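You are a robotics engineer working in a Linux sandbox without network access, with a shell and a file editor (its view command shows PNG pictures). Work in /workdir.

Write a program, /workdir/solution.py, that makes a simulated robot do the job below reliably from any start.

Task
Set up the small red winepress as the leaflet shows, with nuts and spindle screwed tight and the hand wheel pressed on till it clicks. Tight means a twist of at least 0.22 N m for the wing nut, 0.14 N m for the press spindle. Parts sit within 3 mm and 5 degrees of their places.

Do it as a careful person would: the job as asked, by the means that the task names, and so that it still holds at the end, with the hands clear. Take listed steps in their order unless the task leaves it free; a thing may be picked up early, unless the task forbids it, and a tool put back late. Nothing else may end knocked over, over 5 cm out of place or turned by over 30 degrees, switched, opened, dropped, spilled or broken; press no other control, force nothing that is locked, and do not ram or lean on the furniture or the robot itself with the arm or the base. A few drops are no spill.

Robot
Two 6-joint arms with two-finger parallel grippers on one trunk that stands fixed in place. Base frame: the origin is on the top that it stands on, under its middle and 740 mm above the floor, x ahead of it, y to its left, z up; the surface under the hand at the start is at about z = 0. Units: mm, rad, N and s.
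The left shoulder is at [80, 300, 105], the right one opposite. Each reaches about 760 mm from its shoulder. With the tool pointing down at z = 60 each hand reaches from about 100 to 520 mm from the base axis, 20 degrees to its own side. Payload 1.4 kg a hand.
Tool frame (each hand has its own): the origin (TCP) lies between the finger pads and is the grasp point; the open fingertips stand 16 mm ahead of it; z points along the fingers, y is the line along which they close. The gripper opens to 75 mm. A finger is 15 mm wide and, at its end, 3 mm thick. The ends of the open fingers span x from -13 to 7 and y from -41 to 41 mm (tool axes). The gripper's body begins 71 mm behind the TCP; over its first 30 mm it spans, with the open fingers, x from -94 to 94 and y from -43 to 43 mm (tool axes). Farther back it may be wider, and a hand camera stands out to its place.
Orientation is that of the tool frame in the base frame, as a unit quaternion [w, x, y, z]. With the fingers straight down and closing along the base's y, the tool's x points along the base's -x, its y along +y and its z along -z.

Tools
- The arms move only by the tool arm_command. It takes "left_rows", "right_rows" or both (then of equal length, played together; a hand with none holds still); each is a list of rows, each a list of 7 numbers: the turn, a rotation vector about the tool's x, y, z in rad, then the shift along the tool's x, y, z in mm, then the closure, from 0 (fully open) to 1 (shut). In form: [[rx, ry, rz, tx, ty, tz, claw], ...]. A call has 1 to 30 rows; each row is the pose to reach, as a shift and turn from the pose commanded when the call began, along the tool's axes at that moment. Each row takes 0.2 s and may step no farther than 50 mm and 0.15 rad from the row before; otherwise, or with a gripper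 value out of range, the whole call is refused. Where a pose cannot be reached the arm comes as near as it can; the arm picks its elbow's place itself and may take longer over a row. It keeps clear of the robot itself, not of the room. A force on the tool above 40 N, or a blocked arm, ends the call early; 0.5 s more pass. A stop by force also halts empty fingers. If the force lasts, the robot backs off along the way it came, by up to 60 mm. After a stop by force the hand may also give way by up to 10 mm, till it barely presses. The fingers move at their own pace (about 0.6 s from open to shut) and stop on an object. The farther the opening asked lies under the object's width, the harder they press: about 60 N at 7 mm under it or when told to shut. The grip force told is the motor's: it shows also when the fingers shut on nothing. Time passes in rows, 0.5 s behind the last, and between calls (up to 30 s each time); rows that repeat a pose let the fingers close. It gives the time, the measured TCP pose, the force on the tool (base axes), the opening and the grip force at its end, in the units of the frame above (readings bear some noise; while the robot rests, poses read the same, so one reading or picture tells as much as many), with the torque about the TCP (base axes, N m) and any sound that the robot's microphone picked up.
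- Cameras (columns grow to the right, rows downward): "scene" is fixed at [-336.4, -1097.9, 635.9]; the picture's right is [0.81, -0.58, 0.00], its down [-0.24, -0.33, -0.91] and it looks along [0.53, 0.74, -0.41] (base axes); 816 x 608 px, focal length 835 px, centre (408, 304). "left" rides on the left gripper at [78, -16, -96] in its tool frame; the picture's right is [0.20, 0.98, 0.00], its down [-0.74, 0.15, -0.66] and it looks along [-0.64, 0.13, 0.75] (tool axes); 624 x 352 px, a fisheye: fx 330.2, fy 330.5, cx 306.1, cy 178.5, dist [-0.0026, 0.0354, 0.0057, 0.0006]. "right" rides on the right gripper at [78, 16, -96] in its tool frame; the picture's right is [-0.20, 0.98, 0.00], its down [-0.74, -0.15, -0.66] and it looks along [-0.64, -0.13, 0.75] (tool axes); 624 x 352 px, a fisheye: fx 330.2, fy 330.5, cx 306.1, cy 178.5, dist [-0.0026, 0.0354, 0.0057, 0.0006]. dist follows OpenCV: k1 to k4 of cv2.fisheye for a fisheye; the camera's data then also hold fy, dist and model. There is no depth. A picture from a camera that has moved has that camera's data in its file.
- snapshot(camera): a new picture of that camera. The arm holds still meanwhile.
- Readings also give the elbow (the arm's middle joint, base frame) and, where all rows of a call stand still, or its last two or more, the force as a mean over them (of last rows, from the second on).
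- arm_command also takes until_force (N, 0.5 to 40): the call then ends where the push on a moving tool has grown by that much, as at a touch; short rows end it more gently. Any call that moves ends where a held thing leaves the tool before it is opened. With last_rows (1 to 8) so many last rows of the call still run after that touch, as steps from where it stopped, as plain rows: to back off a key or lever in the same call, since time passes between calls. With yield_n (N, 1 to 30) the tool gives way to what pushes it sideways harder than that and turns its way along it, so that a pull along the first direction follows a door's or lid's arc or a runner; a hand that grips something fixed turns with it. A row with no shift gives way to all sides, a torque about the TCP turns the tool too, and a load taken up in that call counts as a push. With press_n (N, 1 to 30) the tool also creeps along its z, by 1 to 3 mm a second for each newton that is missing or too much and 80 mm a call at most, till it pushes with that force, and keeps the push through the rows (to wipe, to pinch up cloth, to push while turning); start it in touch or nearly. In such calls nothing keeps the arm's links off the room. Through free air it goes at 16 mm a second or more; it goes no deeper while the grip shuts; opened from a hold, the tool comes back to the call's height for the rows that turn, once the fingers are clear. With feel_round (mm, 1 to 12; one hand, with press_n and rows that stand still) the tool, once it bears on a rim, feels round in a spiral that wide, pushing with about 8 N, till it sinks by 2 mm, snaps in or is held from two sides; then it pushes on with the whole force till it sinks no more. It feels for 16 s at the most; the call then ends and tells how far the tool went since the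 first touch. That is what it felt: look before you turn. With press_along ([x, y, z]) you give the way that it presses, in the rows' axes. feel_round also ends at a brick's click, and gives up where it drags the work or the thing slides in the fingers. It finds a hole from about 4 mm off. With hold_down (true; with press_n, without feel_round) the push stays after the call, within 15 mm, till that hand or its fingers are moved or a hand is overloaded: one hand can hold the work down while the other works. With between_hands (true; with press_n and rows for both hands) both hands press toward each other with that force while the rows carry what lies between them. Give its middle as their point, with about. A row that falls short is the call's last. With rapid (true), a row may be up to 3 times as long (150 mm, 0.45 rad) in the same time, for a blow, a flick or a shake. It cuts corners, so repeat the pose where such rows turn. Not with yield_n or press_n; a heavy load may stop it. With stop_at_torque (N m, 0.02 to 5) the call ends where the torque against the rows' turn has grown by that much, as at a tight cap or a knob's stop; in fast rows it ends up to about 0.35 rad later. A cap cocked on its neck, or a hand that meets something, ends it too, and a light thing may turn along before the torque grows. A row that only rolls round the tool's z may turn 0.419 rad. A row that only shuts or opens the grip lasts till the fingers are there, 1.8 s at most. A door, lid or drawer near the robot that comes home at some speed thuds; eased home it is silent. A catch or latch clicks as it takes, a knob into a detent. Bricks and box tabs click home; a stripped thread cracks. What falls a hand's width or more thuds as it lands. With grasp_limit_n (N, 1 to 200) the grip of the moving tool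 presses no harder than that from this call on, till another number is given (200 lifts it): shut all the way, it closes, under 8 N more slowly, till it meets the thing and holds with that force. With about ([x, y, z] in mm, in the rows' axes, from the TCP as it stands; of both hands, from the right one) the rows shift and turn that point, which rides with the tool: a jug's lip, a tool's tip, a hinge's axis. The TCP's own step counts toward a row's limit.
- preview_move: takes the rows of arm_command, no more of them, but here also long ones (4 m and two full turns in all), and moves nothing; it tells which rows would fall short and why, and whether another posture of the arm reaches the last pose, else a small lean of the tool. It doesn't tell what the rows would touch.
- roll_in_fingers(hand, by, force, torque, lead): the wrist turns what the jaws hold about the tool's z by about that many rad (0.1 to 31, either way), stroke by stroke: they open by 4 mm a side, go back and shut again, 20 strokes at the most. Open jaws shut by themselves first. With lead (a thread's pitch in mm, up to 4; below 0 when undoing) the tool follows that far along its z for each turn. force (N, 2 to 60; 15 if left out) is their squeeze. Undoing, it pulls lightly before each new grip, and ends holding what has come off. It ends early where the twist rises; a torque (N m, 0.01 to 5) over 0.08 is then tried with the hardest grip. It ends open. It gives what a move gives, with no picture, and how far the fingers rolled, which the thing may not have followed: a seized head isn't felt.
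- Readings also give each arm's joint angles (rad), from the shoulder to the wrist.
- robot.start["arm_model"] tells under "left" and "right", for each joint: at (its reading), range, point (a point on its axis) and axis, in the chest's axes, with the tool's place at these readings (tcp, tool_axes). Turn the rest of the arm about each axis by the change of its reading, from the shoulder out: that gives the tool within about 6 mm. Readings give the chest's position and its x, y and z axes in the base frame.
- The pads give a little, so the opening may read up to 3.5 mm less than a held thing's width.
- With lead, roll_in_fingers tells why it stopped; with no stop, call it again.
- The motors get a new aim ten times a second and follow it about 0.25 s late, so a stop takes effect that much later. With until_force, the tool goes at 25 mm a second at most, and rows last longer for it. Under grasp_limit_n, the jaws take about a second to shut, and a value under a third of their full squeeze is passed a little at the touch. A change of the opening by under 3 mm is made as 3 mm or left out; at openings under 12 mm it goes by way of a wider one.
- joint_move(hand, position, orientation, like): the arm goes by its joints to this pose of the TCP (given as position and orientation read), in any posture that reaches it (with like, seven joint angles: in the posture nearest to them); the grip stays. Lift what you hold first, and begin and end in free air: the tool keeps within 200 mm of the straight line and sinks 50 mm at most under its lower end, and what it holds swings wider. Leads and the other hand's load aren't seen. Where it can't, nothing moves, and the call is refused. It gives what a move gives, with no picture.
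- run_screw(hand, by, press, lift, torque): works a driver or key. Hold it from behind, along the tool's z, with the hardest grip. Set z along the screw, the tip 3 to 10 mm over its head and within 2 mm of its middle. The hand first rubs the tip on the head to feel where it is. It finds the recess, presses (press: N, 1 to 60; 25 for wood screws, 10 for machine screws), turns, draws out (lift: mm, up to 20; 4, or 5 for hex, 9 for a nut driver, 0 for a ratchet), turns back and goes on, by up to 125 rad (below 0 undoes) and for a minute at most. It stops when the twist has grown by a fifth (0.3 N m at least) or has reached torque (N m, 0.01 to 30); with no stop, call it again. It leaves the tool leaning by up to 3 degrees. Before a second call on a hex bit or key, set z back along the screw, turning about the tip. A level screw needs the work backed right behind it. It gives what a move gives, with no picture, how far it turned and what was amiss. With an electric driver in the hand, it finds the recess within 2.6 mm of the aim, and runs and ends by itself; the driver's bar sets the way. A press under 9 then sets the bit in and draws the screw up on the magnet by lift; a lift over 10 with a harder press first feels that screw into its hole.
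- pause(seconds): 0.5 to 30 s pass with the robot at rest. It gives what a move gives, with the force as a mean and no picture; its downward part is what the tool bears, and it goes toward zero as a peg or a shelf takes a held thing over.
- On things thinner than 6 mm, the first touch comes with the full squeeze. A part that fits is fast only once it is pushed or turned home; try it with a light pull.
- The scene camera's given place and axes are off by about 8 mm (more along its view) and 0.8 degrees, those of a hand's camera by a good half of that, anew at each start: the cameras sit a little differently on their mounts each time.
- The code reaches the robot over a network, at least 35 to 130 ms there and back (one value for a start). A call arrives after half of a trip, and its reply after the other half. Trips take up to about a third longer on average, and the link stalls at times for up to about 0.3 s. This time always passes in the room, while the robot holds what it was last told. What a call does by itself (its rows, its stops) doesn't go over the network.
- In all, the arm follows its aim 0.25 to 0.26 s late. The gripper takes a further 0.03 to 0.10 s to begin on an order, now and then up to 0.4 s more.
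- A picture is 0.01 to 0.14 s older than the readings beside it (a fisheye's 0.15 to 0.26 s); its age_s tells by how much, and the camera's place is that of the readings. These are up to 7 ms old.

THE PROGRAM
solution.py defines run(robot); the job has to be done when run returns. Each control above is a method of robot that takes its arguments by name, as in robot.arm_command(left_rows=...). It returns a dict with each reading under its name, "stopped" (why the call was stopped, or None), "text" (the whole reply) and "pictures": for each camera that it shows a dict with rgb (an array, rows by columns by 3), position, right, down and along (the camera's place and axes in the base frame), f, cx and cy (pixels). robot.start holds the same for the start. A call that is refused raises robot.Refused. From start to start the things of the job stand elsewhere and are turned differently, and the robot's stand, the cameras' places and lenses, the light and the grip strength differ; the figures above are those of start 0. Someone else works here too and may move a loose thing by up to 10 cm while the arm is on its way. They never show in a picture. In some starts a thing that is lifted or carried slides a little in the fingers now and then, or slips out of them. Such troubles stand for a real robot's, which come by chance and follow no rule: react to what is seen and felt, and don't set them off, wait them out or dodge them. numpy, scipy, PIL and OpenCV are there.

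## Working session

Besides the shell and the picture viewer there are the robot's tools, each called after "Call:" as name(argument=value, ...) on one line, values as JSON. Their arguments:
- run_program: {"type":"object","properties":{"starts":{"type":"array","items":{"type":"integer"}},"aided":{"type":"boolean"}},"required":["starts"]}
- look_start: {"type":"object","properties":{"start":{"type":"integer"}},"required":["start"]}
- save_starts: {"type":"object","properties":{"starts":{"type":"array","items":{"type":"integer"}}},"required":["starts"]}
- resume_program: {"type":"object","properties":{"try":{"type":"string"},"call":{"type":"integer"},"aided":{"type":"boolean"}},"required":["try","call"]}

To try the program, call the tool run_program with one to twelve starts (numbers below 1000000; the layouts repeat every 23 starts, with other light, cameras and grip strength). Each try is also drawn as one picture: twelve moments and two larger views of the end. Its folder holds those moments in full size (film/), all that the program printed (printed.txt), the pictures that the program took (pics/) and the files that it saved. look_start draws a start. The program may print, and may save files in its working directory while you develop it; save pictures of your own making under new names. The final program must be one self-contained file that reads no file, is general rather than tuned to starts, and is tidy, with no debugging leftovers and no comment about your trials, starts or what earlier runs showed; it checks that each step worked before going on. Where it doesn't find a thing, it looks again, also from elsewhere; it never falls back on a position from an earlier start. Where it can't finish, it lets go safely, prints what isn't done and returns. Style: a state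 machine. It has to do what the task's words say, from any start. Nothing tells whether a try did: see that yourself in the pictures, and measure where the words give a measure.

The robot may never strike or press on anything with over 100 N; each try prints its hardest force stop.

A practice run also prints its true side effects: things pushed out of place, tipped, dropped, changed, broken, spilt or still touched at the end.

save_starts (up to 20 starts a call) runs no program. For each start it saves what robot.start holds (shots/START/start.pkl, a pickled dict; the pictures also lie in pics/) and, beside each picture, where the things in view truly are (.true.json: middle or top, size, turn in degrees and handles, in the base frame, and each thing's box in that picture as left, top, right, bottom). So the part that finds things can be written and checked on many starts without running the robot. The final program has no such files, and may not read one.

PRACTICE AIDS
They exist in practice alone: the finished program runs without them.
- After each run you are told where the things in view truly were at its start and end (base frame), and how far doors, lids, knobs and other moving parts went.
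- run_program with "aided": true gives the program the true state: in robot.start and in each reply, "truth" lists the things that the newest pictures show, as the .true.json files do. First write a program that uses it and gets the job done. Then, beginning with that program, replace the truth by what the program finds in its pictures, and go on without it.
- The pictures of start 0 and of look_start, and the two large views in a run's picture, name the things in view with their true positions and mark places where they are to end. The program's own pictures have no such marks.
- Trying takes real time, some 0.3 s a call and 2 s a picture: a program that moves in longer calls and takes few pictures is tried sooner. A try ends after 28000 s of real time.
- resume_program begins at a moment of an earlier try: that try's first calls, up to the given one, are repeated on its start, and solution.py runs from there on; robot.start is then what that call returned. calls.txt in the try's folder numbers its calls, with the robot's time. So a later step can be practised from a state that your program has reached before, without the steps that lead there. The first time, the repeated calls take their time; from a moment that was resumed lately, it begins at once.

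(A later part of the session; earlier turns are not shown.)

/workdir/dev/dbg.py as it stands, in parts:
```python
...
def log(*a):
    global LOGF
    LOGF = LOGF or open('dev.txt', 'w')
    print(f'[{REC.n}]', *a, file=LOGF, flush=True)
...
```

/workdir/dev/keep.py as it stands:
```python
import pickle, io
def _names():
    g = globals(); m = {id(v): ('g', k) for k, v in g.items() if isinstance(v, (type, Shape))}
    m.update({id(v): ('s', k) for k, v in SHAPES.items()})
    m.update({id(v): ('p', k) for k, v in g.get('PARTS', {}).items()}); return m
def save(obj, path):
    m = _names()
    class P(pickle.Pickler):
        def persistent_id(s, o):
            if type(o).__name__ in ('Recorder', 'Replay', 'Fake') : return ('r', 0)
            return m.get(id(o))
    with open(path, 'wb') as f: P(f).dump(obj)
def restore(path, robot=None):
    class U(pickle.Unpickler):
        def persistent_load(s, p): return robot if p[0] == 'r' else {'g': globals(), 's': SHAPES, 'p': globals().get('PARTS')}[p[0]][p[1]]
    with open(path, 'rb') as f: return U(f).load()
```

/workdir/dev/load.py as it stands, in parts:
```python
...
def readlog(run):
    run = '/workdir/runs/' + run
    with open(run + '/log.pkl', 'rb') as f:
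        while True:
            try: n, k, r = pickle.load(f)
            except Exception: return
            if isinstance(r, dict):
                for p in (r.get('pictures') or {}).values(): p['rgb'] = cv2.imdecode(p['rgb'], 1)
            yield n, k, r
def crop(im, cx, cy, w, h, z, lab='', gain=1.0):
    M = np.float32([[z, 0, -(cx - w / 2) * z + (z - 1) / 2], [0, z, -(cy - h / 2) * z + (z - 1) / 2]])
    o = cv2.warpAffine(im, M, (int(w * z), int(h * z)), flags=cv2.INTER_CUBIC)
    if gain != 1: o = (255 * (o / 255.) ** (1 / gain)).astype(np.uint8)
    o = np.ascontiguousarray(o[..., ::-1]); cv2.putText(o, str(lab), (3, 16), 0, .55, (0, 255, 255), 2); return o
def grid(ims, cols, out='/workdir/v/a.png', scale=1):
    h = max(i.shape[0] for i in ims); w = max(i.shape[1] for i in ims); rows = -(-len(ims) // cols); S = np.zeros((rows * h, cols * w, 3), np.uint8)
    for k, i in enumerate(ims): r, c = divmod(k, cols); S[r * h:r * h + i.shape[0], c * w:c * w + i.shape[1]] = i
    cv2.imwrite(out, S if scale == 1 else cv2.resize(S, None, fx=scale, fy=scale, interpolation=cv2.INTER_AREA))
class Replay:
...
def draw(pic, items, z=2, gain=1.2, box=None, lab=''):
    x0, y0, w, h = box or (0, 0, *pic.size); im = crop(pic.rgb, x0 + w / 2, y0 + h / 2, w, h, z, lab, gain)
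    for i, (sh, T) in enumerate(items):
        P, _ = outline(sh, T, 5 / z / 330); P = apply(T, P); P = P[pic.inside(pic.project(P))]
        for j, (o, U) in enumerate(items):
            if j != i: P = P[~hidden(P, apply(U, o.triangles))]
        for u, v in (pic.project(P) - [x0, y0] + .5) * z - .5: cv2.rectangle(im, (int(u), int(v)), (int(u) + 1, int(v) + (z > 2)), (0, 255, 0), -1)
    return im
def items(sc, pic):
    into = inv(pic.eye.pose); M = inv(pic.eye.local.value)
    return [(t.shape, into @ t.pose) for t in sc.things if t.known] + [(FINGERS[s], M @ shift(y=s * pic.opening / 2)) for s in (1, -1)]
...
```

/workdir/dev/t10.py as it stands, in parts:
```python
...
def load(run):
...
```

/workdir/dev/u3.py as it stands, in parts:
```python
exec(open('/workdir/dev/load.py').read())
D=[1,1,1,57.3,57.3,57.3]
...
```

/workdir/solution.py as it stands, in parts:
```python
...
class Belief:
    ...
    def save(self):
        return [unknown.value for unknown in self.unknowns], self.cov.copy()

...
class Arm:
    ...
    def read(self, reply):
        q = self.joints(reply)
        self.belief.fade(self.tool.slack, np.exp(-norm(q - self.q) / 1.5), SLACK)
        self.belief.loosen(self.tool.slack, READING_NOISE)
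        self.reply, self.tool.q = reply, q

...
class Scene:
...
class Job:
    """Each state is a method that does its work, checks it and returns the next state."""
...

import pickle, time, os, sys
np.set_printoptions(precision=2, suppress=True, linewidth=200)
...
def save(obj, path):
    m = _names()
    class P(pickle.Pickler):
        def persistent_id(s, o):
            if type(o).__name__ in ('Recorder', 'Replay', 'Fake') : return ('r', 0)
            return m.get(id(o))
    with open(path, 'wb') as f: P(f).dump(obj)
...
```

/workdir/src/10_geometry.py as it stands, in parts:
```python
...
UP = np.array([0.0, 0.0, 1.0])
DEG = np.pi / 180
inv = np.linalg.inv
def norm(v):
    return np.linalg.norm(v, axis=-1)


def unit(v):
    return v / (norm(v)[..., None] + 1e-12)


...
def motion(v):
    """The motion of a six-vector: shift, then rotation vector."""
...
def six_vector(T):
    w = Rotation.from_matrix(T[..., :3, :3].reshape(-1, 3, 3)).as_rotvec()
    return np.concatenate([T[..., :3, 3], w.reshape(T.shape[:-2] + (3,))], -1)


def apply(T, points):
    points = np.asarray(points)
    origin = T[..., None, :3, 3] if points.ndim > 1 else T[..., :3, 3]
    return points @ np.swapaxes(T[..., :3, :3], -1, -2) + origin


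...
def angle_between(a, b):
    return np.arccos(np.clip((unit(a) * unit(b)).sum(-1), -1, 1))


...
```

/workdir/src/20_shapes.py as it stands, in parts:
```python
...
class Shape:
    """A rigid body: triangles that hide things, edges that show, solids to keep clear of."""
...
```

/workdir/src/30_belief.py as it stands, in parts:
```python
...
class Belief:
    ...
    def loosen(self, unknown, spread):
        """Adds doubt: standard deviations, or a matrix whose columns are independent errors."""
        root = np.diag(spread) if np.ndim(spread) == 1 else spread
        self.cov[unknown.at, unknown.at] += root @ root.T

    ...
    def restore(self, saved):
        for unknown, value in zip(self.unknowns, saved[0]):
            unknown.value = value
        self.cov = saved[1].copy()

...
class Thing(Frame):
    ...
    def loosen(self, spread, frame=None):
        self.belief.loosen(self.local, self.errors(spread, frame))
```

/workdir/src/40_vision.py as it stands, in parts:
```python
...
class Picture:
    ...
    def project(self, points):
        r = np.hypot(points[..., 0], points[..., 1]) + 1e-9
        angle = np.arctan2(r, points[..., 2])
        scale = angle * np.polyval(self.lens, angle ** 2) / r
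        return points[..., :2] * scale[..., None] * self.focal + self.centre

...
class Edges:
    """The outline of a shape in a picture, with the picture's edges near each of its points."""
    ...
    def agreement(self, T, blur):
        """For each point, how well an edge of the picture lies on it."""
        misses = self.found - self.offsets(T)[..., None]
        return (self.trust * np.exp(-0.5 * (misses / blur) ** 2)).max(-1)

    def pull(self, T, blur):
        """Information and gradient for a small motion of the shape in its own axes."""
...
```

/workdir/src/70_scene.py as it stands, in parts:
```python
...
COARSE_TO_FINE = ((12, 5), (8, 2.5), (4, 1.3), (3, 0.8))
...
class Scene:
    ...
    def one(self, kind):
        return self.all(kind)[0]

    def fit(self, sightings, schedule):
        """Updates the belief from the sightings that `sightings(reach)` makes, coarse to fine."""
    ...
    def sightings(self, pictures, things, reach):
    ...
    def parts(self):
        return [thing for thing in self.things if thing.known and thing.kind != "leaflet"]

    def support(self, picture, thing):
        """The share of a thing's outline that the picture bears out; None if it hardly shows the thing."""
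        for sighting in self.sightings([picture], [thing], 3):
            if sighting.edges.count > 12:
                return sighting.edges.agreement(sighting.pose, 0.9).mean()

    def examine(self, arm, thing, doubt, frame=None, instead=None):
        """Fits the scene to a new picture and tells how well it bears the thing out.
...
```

View /workdir/v/a.png

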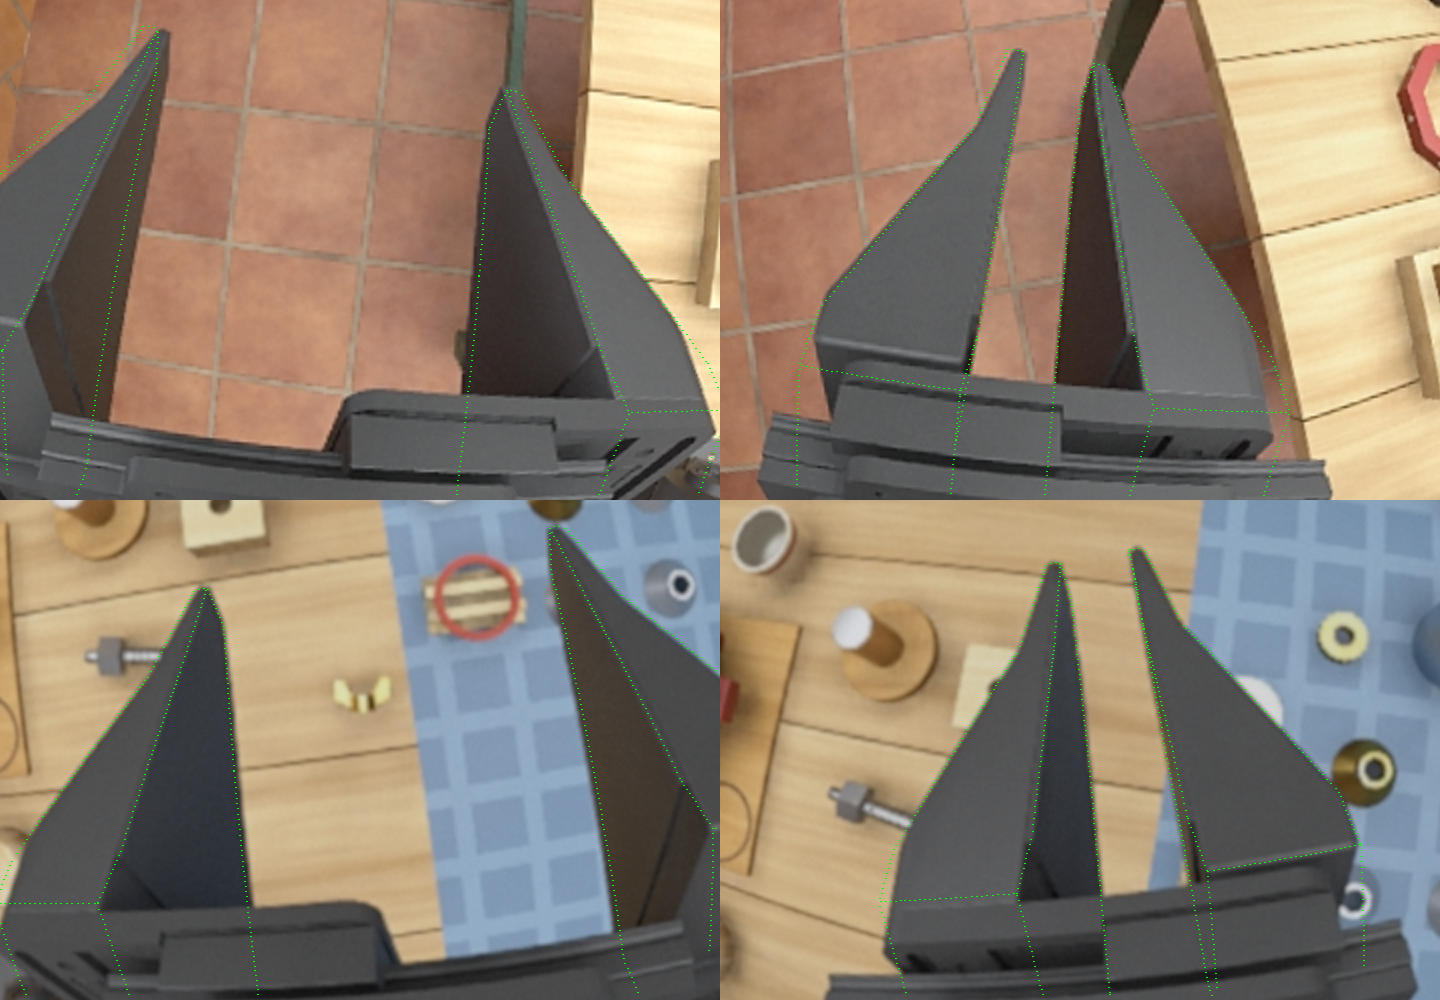

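```bash
cd /workdir && mkdir -p cases && cat > dev/u4.py <<'EOF'
# replays a run with ITS OWN program and dumps every examine case
import sys,os,pickle,glob
run=sys.argv[1]
src=open(f'/workdir/runs/{run}/solution.py').read() if os.path.exists(f'/workdir/runs/{run}/solution.py') else open('/workdir/solution.py').read()
exec(compile(src.split('import pickle, time, os, sys')[0],'sol','exec'))
L=open('/workdir/dev/load.py').read().split('\n'); exec('\n'.join(L[:1]+L[2:]))
r=Replay(run); job=Job(r); os.makedirs(f'/workdir/cases/{run}',exist_ok=True)
ex=Scene.examine
def e(s,arm,thing,doubt,frame=None,instead=None):
    rep=[a.reply for a in s.arms]
    for a in s.arms: a.reply={k:v for k,v in a.reply.items() if k not in('pictures','truth')}
    save((job,s.arms.index(arm),thing,doubt,frame,instead,sys._getframe(1).f_code.co_name),f'/workdir/cases/{run}/{r.n+1:04d}.pkl')
    return ex(s,arm,thing,doubt,frame,instead)
Scene.examine=e
try: job.run()
except Replay.End as x: print('end',x)
print(run,r.n)
EOF
ls runs/015_start0; export OMP_NUM_THREADS=1 OPENBLAS_NUM_THREADS=1; (python3 dev/u4.py 015_start21 | tail -2) & (for s in 0 2 6; do python3 dev/u4.py 015_start$s | tail -2; done); wait; du -sh cases
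```

```text
calls.txt
ck
dev.txt
film
film.png
log.pkl
ov
pics
printed.txt
solution.py
4.0K	casesTraceback (most recent call last):
  File "/workdir/dev/u4.py", line 7, in <module>
    r=Replay(run); job=Job(r); os.makedirs(f'/workdir/cases/{run}',exist_ok=True)
  File "<string>", line 25, in __init__
  File "<string>", line 4, in readlog
TypeError: can only concatenate str (not "function") to str
Traceback (most recent call last):
  File "/workdir/dev/u4.py", line 7, in <module>
    r=Replay(run); job=Job(r); os.makedirs(f'/workdir/cases/{run}',exist_ok=True)
  File "<string>", line 25, in __init__
  File "<string>", line 4, in readlog
TypeError: can only concatenate str (not "function") to str
Traceback (most recent call last):
  File "/workdir/dev/u4.py", line 7, in <module>
    r=Replay(run); job=Job(r); os.makedirs(f'/workdir/cases/{run}',exist_ok=True)
  File "<string>", line 25, in __init__
  File "<string>", line 4, in readlog
TypeError: can only concatenate str (not "function") to str
Traceback (most recent call last):
  File "/workdir/dev/u4.py", line 7, in <module>
    r=Replay(run); job=Job(r); os.makedirs(f'/workdir/cases/{run}',exist_ok=True)
  File "<string>", line 25, in __init__
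  File "<string>", line 4, in readlog
TypeError: can only concatenate str (not "function") to str
```

```bash
cd /workdir && sed -i 's/\brun=sys/RUN=sys/; s/{run}/{RUN}/g; s/Replay(run)/Replay(RUN)/; s/print(run,/print(RUN,/' dev/u4.py; export OMP_NUM_THREADS=1 OPENBLAS_NUM_THREADS=1; (python3 dev/u4.py 015_start21 | tail -2) & (for s in 0 2 6; do python3 dev/u4.py 015_start$s | tail -2; done); wait; du -sh cases; ls runs/015_start0/pics | head -4
```

```text
Not done: stave, hoop, plunger, yoke, nut, spindle, wheel.
015_start0 233
FINISH: there is no place to lay the stave down
015_start2 356
end call 1044: arm_command vs None
015_start21 1044
end call 152: arm_command vs None
015_start6 152
88M	cases
000_left.json
000_left.png
000_right.json
000_right.png
```

```bash
cd /workdir && cat > dev/case.py <<'EOF'
exec(open('/workdir/dev/load.py').read())
import functools,os
@functools.cache
def snaps(run):
    out={};n=-1;T=None
    with open(f'/workdir/runs/{run}/log.pkl','rb') as f:
        while True:
            try: name,k,r=pickle.load(f)
            except Exception: return out
            n+=1
            if name=='snapshot': out[n]=r
class Fake:
    def __init__(s,r): s.r=r
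    def snapshot(s,camera):
        return {**s.r,'pictures':{c:{**p,'rgb':cv2.imdecode(p['rgb'],1)} for c,p in s.r['pictures'].items()}}
def case(run,n):
    r=snaps(run)[n]; job,ai,thing,doubt,frame,instead,who=restore(f'/workdir/cases/{run}/{n:04d}.pkl',Fake(r))
    return types.SimpleNamespace(job=job,sc=job.scene,arm=job.scene.arms[ai],thing=thing,doubt=doubt,frame=frame,instead=instead,who=who,truth=r.get('truth') or [],n=n,run=run)
def cases(run): return [int(f[-8:-4]) for f in sorted(glob.glob(f'/workdir/cases/{run}/*.pkl'))]
def fmt(T):
    v = six_vector(T) if np.ndim(T) == 2 else T
    return '(' + ' '.join(f'{x:.1f}' for x in v[:3]) + ' | ' + ' '.join(f'{x/DEG:.1f}' for x in v[3:]) + ')'
def true_of(c):
    L=[t for t in c.truth if c.thing.kind in t['name'].split()[-1]]
    return min(L,key=lambda t:norm(np.array(t['centre'])-c.thing.middle)) if L else None
EOF
cat > dev/u5.py <<'EOF'
exec(open('/workdir/dev/case.py').read())
for run in sys.argv[1:]:
  for n in cases(run):
    c=case(run,n); s,thing,arm=c.sc,c.thing,c.arm
    if run=='015_start2' and n>220: break
    picture, eye = arm.snapshot(), arm.eye.pose[:3, 3]
    near = [o for o in s.parts() if o is thing or norm(o.middle - eye) < 200 + o.shape.radius]
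    before=s.belief.save(); out=[]
    for scale,pose in [(0.1,None),(1,None)]+[(0.3,c.instead)]*(c.instead is not None):
        s.belief.restore(before)
        if pose is not None: thing.local.value = thing.local.value @ inv(thing.pose) @ pose
        thing.loosen(scale*c.doubt,c.frame)
        s.fit(lambda reach: s.sightings([picture], near, reach), COARSE_TO_FINE)
        out.append((s.support(picture,thing) or 0,thing.local.value,angle_between(thing.pose[:3,2],UP)/DEG))
    best=max(range(len(out)),key=lambda k:out[k][0]-0.03*(k==1))
    if best==1:
        t=true_of(c); ref=out[-1] if len(out)==3 else out[0]
        print(run[9:],n,c.who[:6],thing.kind,' '.join(f'{o[0]:.2f}' for o in out),'d',fmt(inv(ref[1])@out[1][1]),f'tilt {ref[2]:.1f} {out[1][2]:.1f} true',t and t['tilt'])
EOF
export OMP_NUM_THREADS=1 OPENBLAS_NUM_THREADS=1; python3 dev/u5.py 015_start21 > v/o1 & python3 dev/u5.py 015_start0 015_start2 015_start6; wait; cat v/o1
```

```text
0 51 approa beaker 0.52 0.57 d (0.6 -0.1 0.0 | -0.0 -0.0 0.4) tilt 0.0 0.0 true 0
0 58 look_a beaker 0.44 0.58 d (-1.3 -0.4 -2.0 | 1.4 0.8 1.3) tilt 1.2 0.5 true 1
0 63 look_a beaker 0.58 0.61 d (0.7 1.8 0.9 | 0.7 -0.5 0.4) tilt 0.6 1.3 true 1
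0 107 approa parcel 0.01 0.09 d (5.4 -5.2 0.0 | -0.0 0.0 -2.7) tilt 0.0 0.0 true 0
0 129 look_a parcel 0.38 0.43 d (0.2 -0.6 -0.6 | -1.0 -1.2 -1.7) tilt 0.3 1.9 true 1
0 151 look_a stave 0.69 0.73 d (-0.1 0.0 -0.9 | 0.3 1.6 -0.6) tilt 7.7 6.7 true 7
0 163 approa stave 0.44 0.49 d (-0.0 -0.2 0.1 | -0.0 -0.0 -2.8) tilt 0.2 0.2 true 0
0 170 look_a stave 0.61 0.75 d (-0.4 -0.0 5.2 | 0.0 1.0 -0.6) tilt 0.4 0.6 true 0
0 172 look_a stave 0.71 0.75 d (-0.1 0.1 -0.1 | 0.3 1.5 0.2) tilt 10.7 12.1 true 8
0 232 inspec stave 0.67 0.76 0.71 d (-0.2 3.6 1.7 | 0.9 0.1 0.7) tilt 0.5 0.4 true 0
2 117 look_a parcel 0.44 0.47 d (-1.4 -4.9 1.8 | -0.5 1.0 0.4) tilt 0.7 0.5 true 1
2 119 look_a parcel 0.39 0.57 d (1.1 3.0 -0.7 | -1.8 -0.8 -0.3) tilt 0.1 2.1 true 1
2 154 look_a stave 0.58 0.66 d (0.3 0.1 1.3 | 0.2 -1.7 0.3) tilt 1.4 3.1 true 0
6 91 look_a ring 0.65 0.83 d (-0.7 0.8 -0.3 | 0.1 0.0 0.4) tilt 2.1 2.0 true 2
21 149 look_a stave 0.65 0.73 d (-1.6 0.0 1.1 | 0.3 3.7 -1.2) tilt 1.9 5.6 true 1
21 242 look_a stave 0.70 0.74 d (-5.6 0.3 -0.2 | 0.2 4.1 -0.5) tilt 6.7 10.2 true 6
21 346 look_a stave 0.70 0.80 d (1.5 -0.2 -1.3 | -0.1 -2.4 -0.9) tilt 1.0 3.4 true 0
21 416 look_a stave 0.81 0.85 d (0.1 -1.5 0.3 | -1.2 0.0 0.0) tilt 0.9 2.1 true 0
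21 459 approa stave 0.67 0.72 d (0.1 -0.6 0.0 | -0.0 -0.1 -0.3) tilt 0.2 0.1 true 0
21 509 approa stave 0.68 0.72 d (-0.1 1.2 -0.0 | 0.0 0.0 0.1) tilt 0.3 0.3 true 0
21 514 look_a stave 0.82 0.85 d (-0.2 2.7 -1.1 | 3.8 0.4 0.1) tilt 1.1 2.7 true 0
21 556 look_a stave 0.81 0.85 d (-0.2 -0.5 0.2 | -0.6 0.2 -0.3) tilt 1.9 2.5 true 0
21 600 inspec stave 0.55 0.62 0.53 d (-1.7 -0.1 0.3 | -0.3 0.6 4.6) tilt 1.0 1.1 true 0
21 612 look_a stave 0.65 0.73 d (-2.1 0.1 2.6 | 0.1 1.2 -1.4) tilt 0.3 1.2 true 0
21 614 look_a stave 0.58 0.68 d (-1.1 0.2 -3.1 | 0.2 1.1 -0.3) tilt 8.2 7.4 true 9
21 616 look_a stave 0.64 0.74 d (-0.8 0.1 -2.2 | 0.1 1.1 -0.0) tilt 7.9 7.1 true 9
21 625 look_a stave 0.49 0.72 d (-6.2 0.5 0.4 | 0.5 5.4 -0.1) tilt 5.3 4.8 true 4
21 673 look_a plunger 0.69 0.73 d (0.2 1.5 0.9 | -0.1 -0.0 -0.2) tilt 0.3 0.4 true 1
21 723 look_a nut 0.61 0.64 d (-0.2 0.1 0.0 | -0.3 0.5 0.7) tilt 90.1 89.8 true 90
21 726 look_a nut 0.58 0.62 d (-0.1 0.1 0.1 | -1.6 -0.1 0.4) tilt 0.6 1.1 true 1
21 740 approa nut 0.67 0.71 d (0.4 1.5 0.9 | -0.0 0.2 -1.2) tilt 0.5 0.4 true 0
21 747 look_a nut 0.69 0.73 d (-0.1 -0.5 -0.2 | -1.3 -0.2 1.3) tilt 2.0 0.8 true 0
21 749 look_a nut 0.45 0.73 d (-1.3 -6.6 -2.5 | -13.9 3.0 0.7) tilt 0.7 14.8 true 15
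21 770 inspec nut 0.70 0.75 d (0.2 0.3 0.4 | -0.3 -0.1 -0.0) tilt 0.6 0.9 true 0
21 924 inspec nut 0.56 0.60 d (0.2 -0.2 0.1 | 0.3 -0.1 0.1) tilt 0.6 0.3 true 0
21 935 look_a nut 0.74 0.78 d (0.0 0.6 -0.5 | 0.6 -0.1 0.1) tilt 90.5 91.1 true 90
21 943 inspec nut 0.13 0.21 d (0.6 -0.0 1.6 | -0.0 -9.6 0.0) tilt 90.0 90.0 true 90
21 948 inspec nut 0.21 0.57 d (-4.4 0.0 0.2 | 0.0 12.9 0.0) tilt 90.0 90.0 true 90
21 955 approa nut 0.43 0.48 d (0.5 -0.1 0.1 | -0.0 -1.5 0.0) tilt 90.0 90.0 true 90
21 962 look_a nut 0.46 0.50 d (0.2 -0.2 0.1 | -0.5 -1.2 1.2) tilt 89.9 89.4 true 91
21 964 look_a nut 0.48 0.53 d (0.1 -0.4 0.1 | 0.7 -1.0 -0.2) tilt 0.5 1.5 true 3
```

```bash
cd /workdir && cat > dev/u6.py <<'EOF'
exec(open('/workdir/dev/case.py').read())
ims=[]
for a in sys.argv[1:]:
    run,n=a.split('/'); c=case('015_start'+run,int(n)); s,thing,arm=c.sc,c.thing,c.arm
    p=arm.snapshot(); T=inv(arm.eye.pose)@thing.pose
    uv=p.project(apply(T,thing.shape.ends.reshape(-1,3))); m=(uv.min(0)+uv.max(0))/2
    ims.append(draw(p,[(thing.shape,T)],4,box=(int(m[0]-48),int(m[1]-105),96,210),lab=a))
    print(a,true_of(c),thing.middle)
grid(ims,4)
EOF
python3 dev/u6.py 21/149 21/346 21/514 0/170 | cut -c1-250
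```

```text
21/149 {'name': 'oak stave', 'centre': [249.0, 153.0, 76.0], 'size': [12.0, 26.0, 90.0], 'yaw': -92.0, 'tilt': 1, 'foot_top_z': [31.0, 122.0]} [237.14 151.27  74.96]
21/346 {'name': 'oak stave', 'centre': [490.0, -293.0, 73.0], 'size': [12.0, 26.0, 90.0], 'yaw': -158.0, 'tilt': 0, 'foot_top_z': [28.0, 118.0]} [ 478.63 -291.91   73.3 ]
21/514 {'name': 'oak stave', 'centre': [312.0, 237.0, 78.0], 'size': [12.0, 26.0, 90.0], 'yaw': -92.0, 'tilt': 0, 'foot_top_z': [33.0, 123.0]} [297.62 236.96  77.51]
0/170 {'name': 'oak stave', 'centre': [314.0, 204.0, 77.0], 'size': [12.0, 26.0, 90.0], 'yaw': -78.0, 'tilt': 0, 'foot_top_z': [32.0, 122.0]} [306.94 202.27  73.6 ]
```

View /workdir/v/a.png

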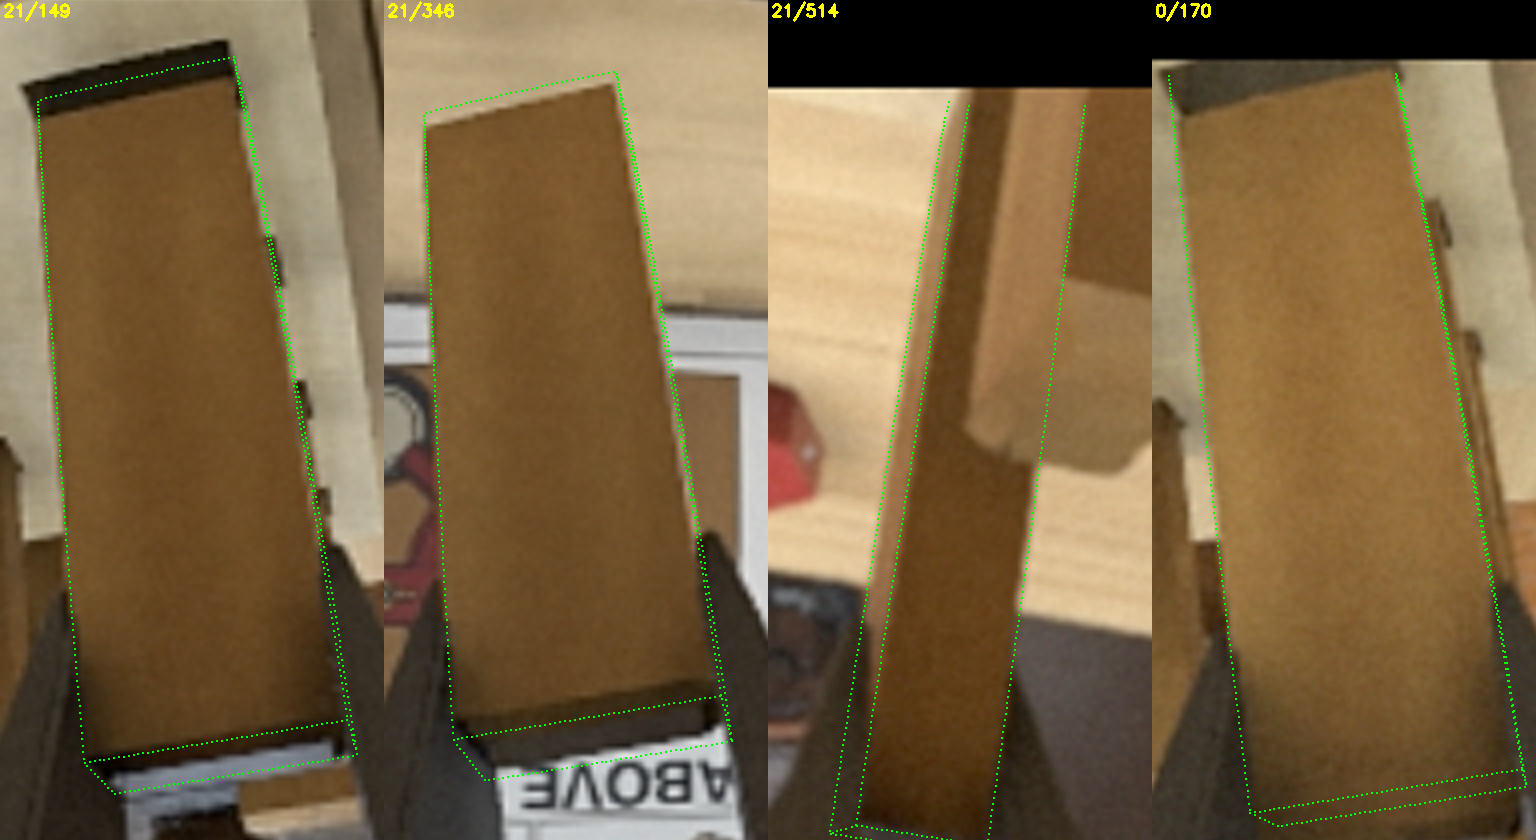

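```bash
cd /workdir && cat > dev/u7.py <<'EOF'
exec(open('/workdir/dev/case.py').read())
ims=[]
for a in sys.argv[1:]:
    run,n=a.split('/'); c=case('015_start'+run,int(n)); s,thing,arm=c.sc,c.thing,c.arm
    p=arm.snapshot(); its=lambda:[(t.shape,inv(arm.eye.pose)@t.pose) for t in s.parts()]
    T=inv(arm.eye.pose)@thing.pose
    uv=p.project(apply(T,thing.shape.ends.reshape(-1,3))); m=(uv.min(0)+uv.max(0))/2
    box=(int(m[0]-65),0,130,200)
    ims.append(draw(p,its(),3,box=box,lab=a+' before'))
    print(a,s.examine(arm,thing,c.doubt,c.frame,c.instead),true_of(c)['centre'],thing.middle)
    ims.append(draw(p,its(),3,box=box,lab=a+' after'))
grid(ims,4)
EOF
ls cases/015_start21 | awk '$1>335 && $1<350'; ls cases/015_start0 | awk '$1>160 && $1<175'; python3 dev/u7.py 21/144 21/341 0/163 0/165 | cut -c1-250
```

```text
21/144 0.7936482048929716 [250.0, 154.0, 51.0] [237.57 152.93  50.9 ]
21/341 0.7689211089895829 [490.0, -294.0, 45.0] [ 478.59 -293.41   44.98]
0/163 0.6503585225057377 [315.0, 205.0, 51.0] [305.45 205.72  50.94]
0/165 1.0064139921760695 [315.0, 205.0, 51.0] [305.35 205.05  50.99]
```

View /workdir/v/a.png

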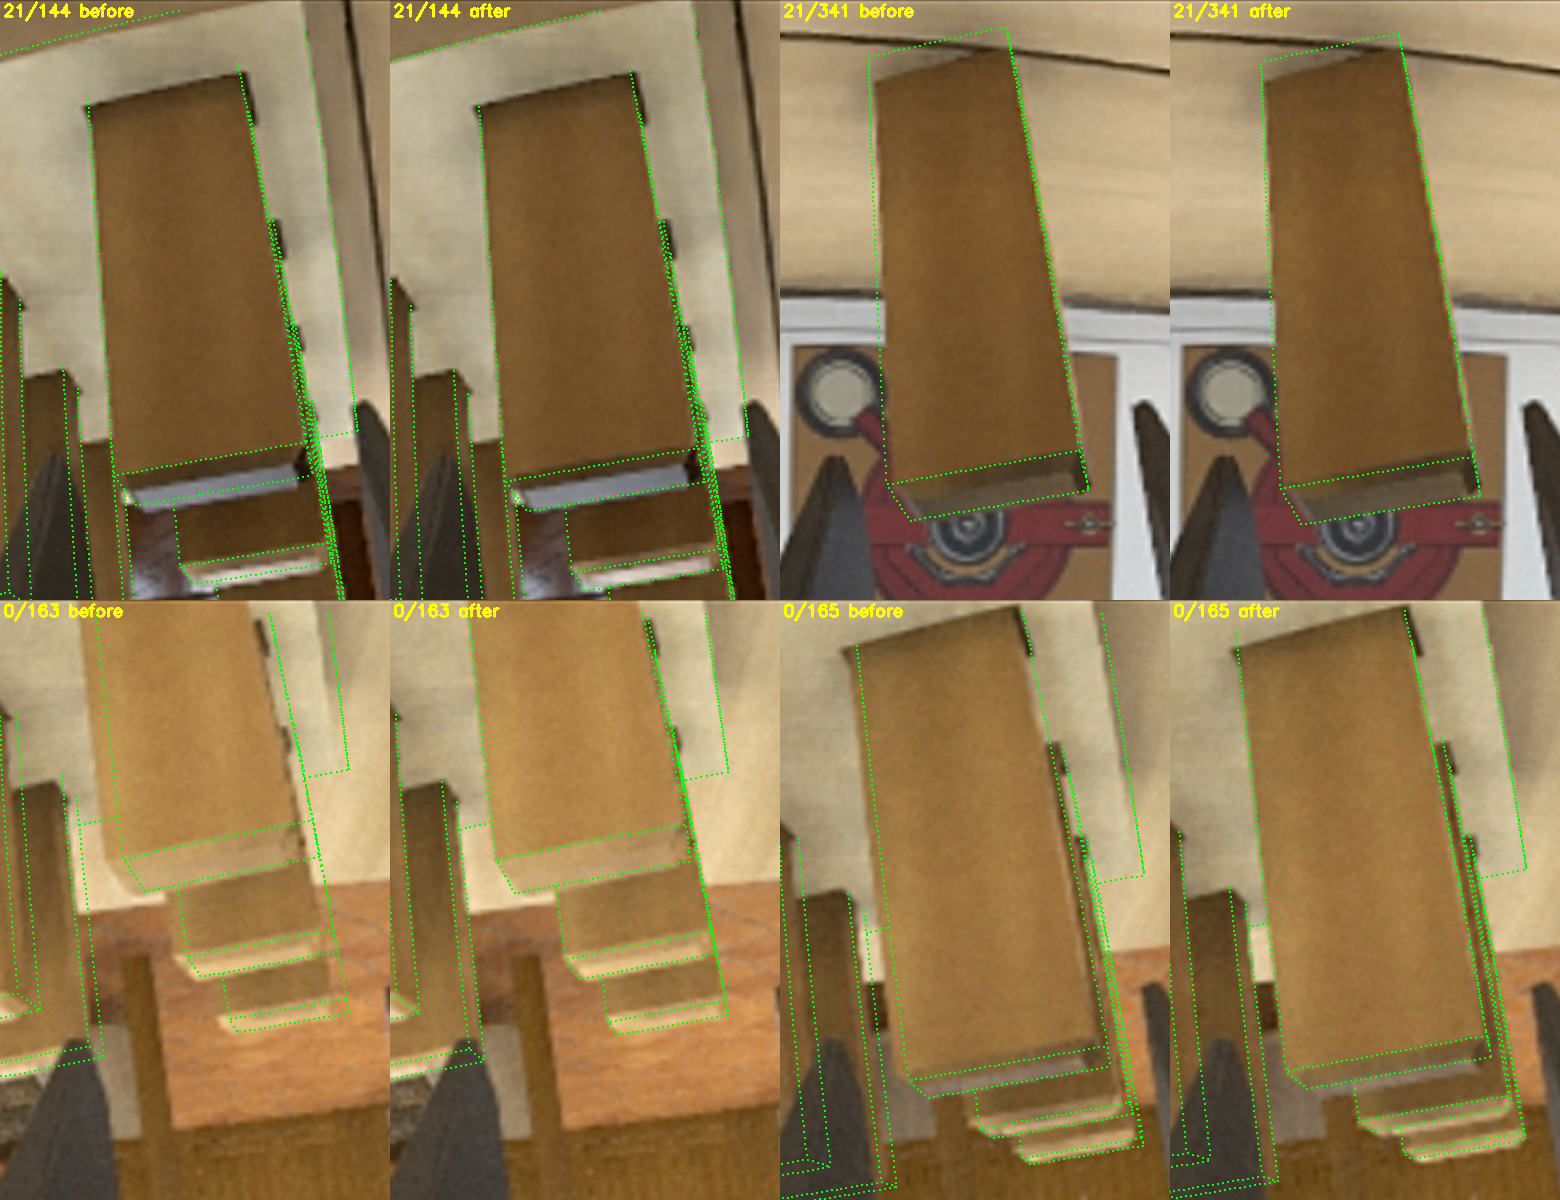

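```bash
cd /workdir && cat > dev/u8.py <<'EOF'
exec(open('/workdir/dev/case.py').read())
ims=[];seen=[]
for run in ('015_start21','015_start0'):
  for n in cases(run):
    c=case(run,n)
    if c.thing.kind!='stave' or c.thing.parent is c.sc.one('rack') or c.thing.seated: continue
    p=c.arm.snapshot(); T=inv(c.arm.eye.pose)@c.thing.pose; uv=p.project(T[:3,3]); e=unit(inv(T)[:3,3])
    if uv[1]<14 or any(e@f>0.996 for f in seen): continue
    seen.append(e); print(n,e,norm(T[:3,3]).round(),end='; ')
    ims.append(crop(p.rgb,uv[0],uv[1]+12,76,64,5,f'{run[9:]}/{n}',1.4))
grid(ims[:12],4)
EOF
python3 dev/u8.py
```

```text
149 [-0.69  0.09  0.71] 181.0; 173 [-0.76  0.07  0.65] 178.0; 341 [-0.62  0.09  0.78] 194.0; 416 [-0.1   0.73  0.68] 173.0; 448 [-0.49 -0.09  0.87] 197.0; 455 [-0.39 -0.06  0.92] 244.0; 461 [-0.09 -0.62  0.78] 194.0; 466 [0.09 0.66 0.75] 182.0; 221 [-0.07  0.67  0.74] 171.0; 
```

View /workdir/v/a.png

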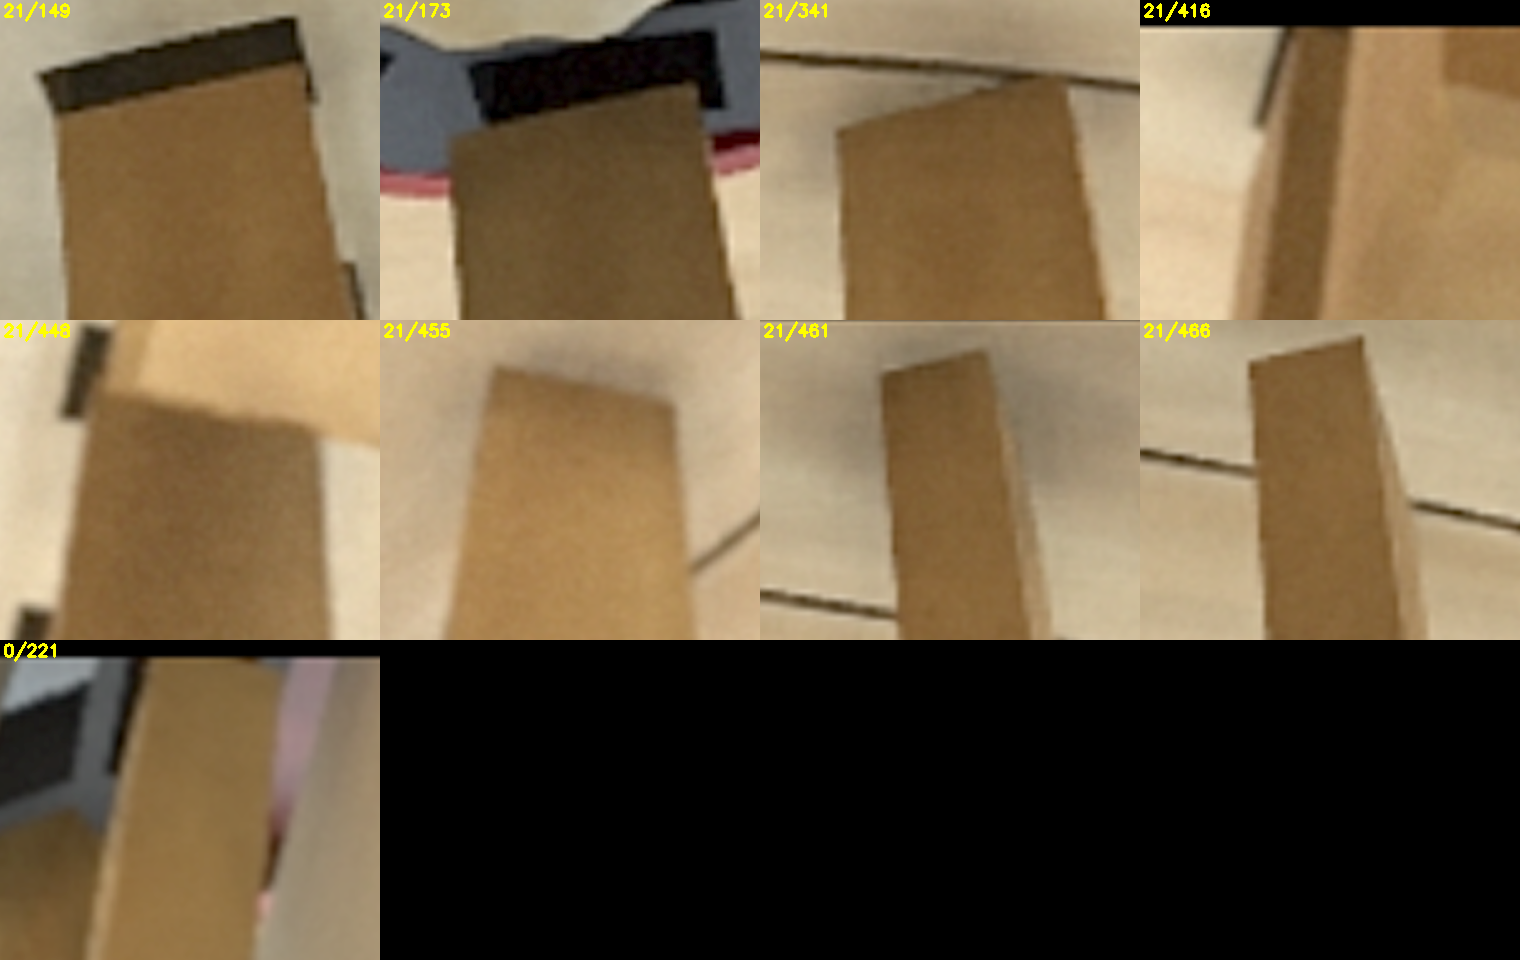

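```bash
cd /workdir && cat > dev/u9.py <<'EOF'
exec(open('/workdir/dev/case.py').read())
ims=[]
for a in sys.argv[1:]:
    run,n=a.split('/'); c=case('015_start'+run,int(n)); s,thing,arm=c.sc,c.thing,c.arm
    if c.who!='look_at_load': s.examine(arm,thing,c.doubt,c.frame,c.instead)
    p=arm.snapshot(); out=[]; best=(0,)
    for z0 in (0,2,4,5,6,7,8,10):
        sh=Shape().box(6,13,z0,90); T=inv(arm.eye.pose)@thing.pose
        for reach,blur in ((10,4),(6,2),(4,1.2),(3,.8),(3,.8)):
            e=Edges(p,sh,T,[p.gripper],reach)
            for _ in range(4):
                H,g=e.pull(T,blur); T=T@motion(np.linalg.solve(H+np.diag([.05]*3+[300]*3),g))
        sup=e.agreement(T,.5).mean(); W=arm.eye.pose@T
        out.append(f'{z0}:{sup:.2f}/{angle_between(W[:3,2],UP)/DEG:.1f}/{apply(W,[0,0,90])[2]:.1f}')
        if sup>best[0]: best=(sup,sh,T,z0)
    print(a,' '.join(out),true_of(c)['foot_top_z'],true_of(c)['tilt'])
    uv=p.project(apply(best[2],thing.shape.ends.reshape(-1,3))); m=(uv.min(0)+uv.max(0))/2
    ims.append(draw(p,[best[1:3]],4,box=(int(m[0]-48),int(m[1]-95),96,190),lab=f'{a} {best[3]}'))
grid(ims[:4],4)
EOF
python3 dev/u9.py 21/341 21/455 21/461 21/466 21/346 21/339 21/336 21/459
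```

```text
21/341 0:0.56/0.8/88.4 2:0.62/1.6/88.6 4:0.60/0.4/88.2 5:0.61/0.4/87.6 6:0.59/1.1/87.2 7:0.58/1.8/86.9 8:0.55/2.5/86.6 10:0.50/3.9/86.2 [0.0, 90.0] 0
21/455 0:0.62/1.4/89.7 2:0.63/0.9/89.5 4:0.64/0.4/89.3 5:0.64/0.1/89.1 6:0.63/0.2/89.0 7:0.63/0.5/88.8 8:0.62/0.8/88.6 10:0.59/1.5/88.5 [0.0, 90.0] 1
21/461 0:0.73/2.0/89.5 2:0.74/1.2/89.6 4:0.73/0.5/89.6 5:0.72/0.3/89.6 6:0.74/0.8/88.9 7:0.74/1.7/88.2 8:0.71/2.4/87.8 10:0.68/3.7/87.3 [0.0, 90.0] 0
21/466 0:0.77/2.6/116.3 2:0.77/1.9/116.4 4:0.71/1.2/116.5 5:0.66/0.8/116.5 6:0.60/0.4/116.5 7:0.46/0.6/117.4 8:0.42/0.2/117.6 10:0.44/0.7/117.4 [25.0, 115.0] 0
21/346 0:0.65/3.2/117.5 2:0.62/2.0/117.1 4:0.67/0.6/116.1 5:0.70/1.2/115.1 6:0.69/1.9/114.8 7:0.67/2.7/114.5 8:0.63/3.4/114.3 10:0.59/6.1/112.7 [28.0, 118.0] 0
21/339 0:0.66/3.1/89.6 2:0.65/3.0/89.5 4:0.67/2.9/89.4 5:0.64/2.9/89.4 6:0.67/2.9/89.5 7:0.66/2.7/89.3 8:0.64/2.7/89.2 10:0.65/2.7/89.2 [0.0, 90.0] 0
21/336 0:0.69/4.6/89.3 2:0.70/4.7/89.2 4:0.70/4.7/89.3 5:0.68/4.7/89.3 6:0.71/4.7/89.4 7:0.71/4.8/89.4 8:0.71/4.8/89.3 10:0.70/4.8/89.4 [0.0, 90.0] 0
21/459 0:0.56/0.9/91.3 2:0.62/1.7/93.9 4:0.53/1.3/92.9 5:0.55/0.9/91.8 6:0.55/1.3/93.0 7:0.57/1.4/93.4 8:0.59/1.4/93.1 10:0.58/1.3/93.0 [0.0, 90.0] 0
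```

```bash
cd /workdir && cat > dev/u10.py <<'EOF'
exec(open('/workdir/dev/load.py').read())
run,a,b=sys.argv[1],int(sys.argv[2]),int(sys.argv[3]); ims=[]
for i,(n,k,r) in enumerate(readlog(run)):
    if i>b: break
    if i<a: continue
    h='left' if 'left_rows' in k or k.get('hand')=='left' or k.get('camera')=='left' else 'right'
    if n!='snapshot' and isinstance(r,dict):
        print(i,n,h,len(k.get(h+'_rows',[])),np.array(k.get(h+'_rows',[[0]])[-1]),'pos',r[h+'_position'],'F',r[h+'_force'],'open',r[h+'_opening'],'q',np.array(r[h+'_joint angles'])[[0,1,3,4,5,6]],(r['stopped'] or '')[:50],list(r.get('pictures') or []))
        print('    ',[(t['centre'],t['tilt']) for t in r.get('truth') or [] if sys.argv[4] in t['name']])
    for c,p in (r.get('pictures') or {}).items():
        if c==h: ims.append(crop(p['rgb'],312,176,624,352,.8,i))
grid(ims[-6:],3)
EOF
python3 dev/u10.py 015_start21 969 976 nut; python3 dev/u10.py 015_start6 127 129 parcel >v/o1; python3 dev/u10.py 015_start21 969 976 nut >/dev/null; cat v/o1
```

```text
969 arm_command left 5 [ 0.   -0.   -0.01 -3.82 -2.15 -1.03  1.  ] pos [338.4, -75.1, 225.1] F [-0.2, 0.5, -1.4] open 35.9 q [1.21 0.21 1.58 0.46 2.63 0.77]  []
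     [([353.0, -69.0, 205.0], 3), ([353.0, -250.0, 191.0], 0)]
970 arm_command left 15 [ 0.73  0.06  0.3  10.59 15.85  7.09  1.  ] pos [334.9, -74.1, 214.9] F [1.0, -0.1, -0.8] open 14.8 q [1.2  0.14 1.74 0.27 2.52 0.59] stopped in row 6 (left hand): the held thing left  []
     [([353.0, -70.0, 198.0], 0), ([353.0, -250.0, 191.0], 0)]
971 arm_command left 7 [ -0.     0.01   0.01 -42.31  -4.4  -11.68   1.  ] pos [334.6, -75.4, 217.9] F [3.2, -0.4, -10.6] open 14.8 q [1.19 0.18 1.6  0.47 2.46 0.6 ]  []
     [([353.0, -70.0, 198.0], 0), ([353.0, -250.0, 191.0], 0)]
972 joint_move left 0 [0] pos [334.6, -75.4, 217.9] F [2.2, -0.8, -9.9] open 14.8 q [1.19 0.18 1.6  0.47 2.46 0.6 ]  []
     [([353.0, -70.0, 198.0], 0), ([353.0, -250.0, 191.0], 0)]
973 arm_command left 24 [ -0.36   1.44  -0.74 241.83  94.24 -64.79   1.  ] pos [324.8, -54.7, 185.6] F [1.0, -0.4, -0.7] open 0.0 q [0.83 0.07 1.73 0.61 1.56 1.25] stopped in row 18 (left hand): the force on the to []
     [([349.0, -67.0, 198.0], 0), ([353.0, -247.0, 191.0], 0)]
974 arm_command left 2 [ 0.   0.  -0.  -0.   0.   0.   0.8] pos [322.2, -48.6, 181.6] F [1.5, 1.1, -1.6] open 14.8 q [0.83 0.06 1.73 0.64 1.57 1.24]  []
     [([349.0, -67.0, 198.0], 0), ([353.0, -247.0, 191.0], 0)]
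975 arm_command left 6 [ -0.03  -0.     0.01   6.36  22.84 -26.53   0.8 ] pos [301.8, -29.1, 199.1] F [1.5, -0.2, 0.5] open 14.8 q [ 0.83 -0.06  1.8   0.67  1.57  1.24]  []
     [([349.0, -67.0, 198.0], 0), ([353.0, -247.0, 191.0], 0)]
976 joint_move left 0 [0] pos [302.3, -27.9, 195.6] F [-0.6, 0.3, 0.4] open 14.8 q [ 0.83 -0.06  1.8   0.67  1.57  1.24]  []
     [([349.0, -67.0, 198.0], 0), ([353.0, -247.0, 191.0], 0)]
127 arm_command right 2 [ 0.    0.   -0.    0.    0.    0.    0.03] pos [420.2, -156.3, 134.9] F [-1.2, 0.0, 0.3] open 73.5 q [ 0.34  0.38  1.32  1.3   1.23 -1.22]  []
     [([164.0, -254.0, 18.0], 0)]
128 arm_command right 27 [  0.48   0.17   2.08 106.48 260.45  21.64   0.03] pos [164.1, -249.5, 76.7] F [0.4, -0.1, 0.4] open 73.5 q [ 0.25 -0.58  2.41  1.24  1.62  0.79]  []
     [([164.0, -254.0, 18.0], 0)]
129 arm_command right 5 [ -0.01   0.01   0.   -17.83  11.42 -21.24   0.03] pos [183.0, -246.4, 95.0] F [-0.4, 0.9, 0.4] open 73.5 q [ 0.24 -0.5   2.31  1.26  1.62  0.79]  []
     [([164.0, -254.0, 18.0], 0)]Traceback (most recent call last):
  File "/workdir/dev/u10.py", line 12, in <module>
    grid(ims[-6:],3)
    ~~~~^^^^^^^^^^^^
  File "<string>", line 19, in grid
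ValueError: max() iterable argument is empty
Traceback (most recent call last):
  File "/workdir/dev/u10.py", line 12, in <module>
    grid(ims[-6:],3)
    ~~~~^^^^^^^^^^^^
  File "<string>", line 19, in grid
ValueError: max() iterable argument is empty
Traceback (most recent call last):
  File "/workdir/dev/u10.py", line 12, in <module>
    grid(ims[-6:],3)
    ~~~~^^^^^^^^^^^^
  File "<string>", line 19, in grid
ValueError: max() iterable argument is empty
```

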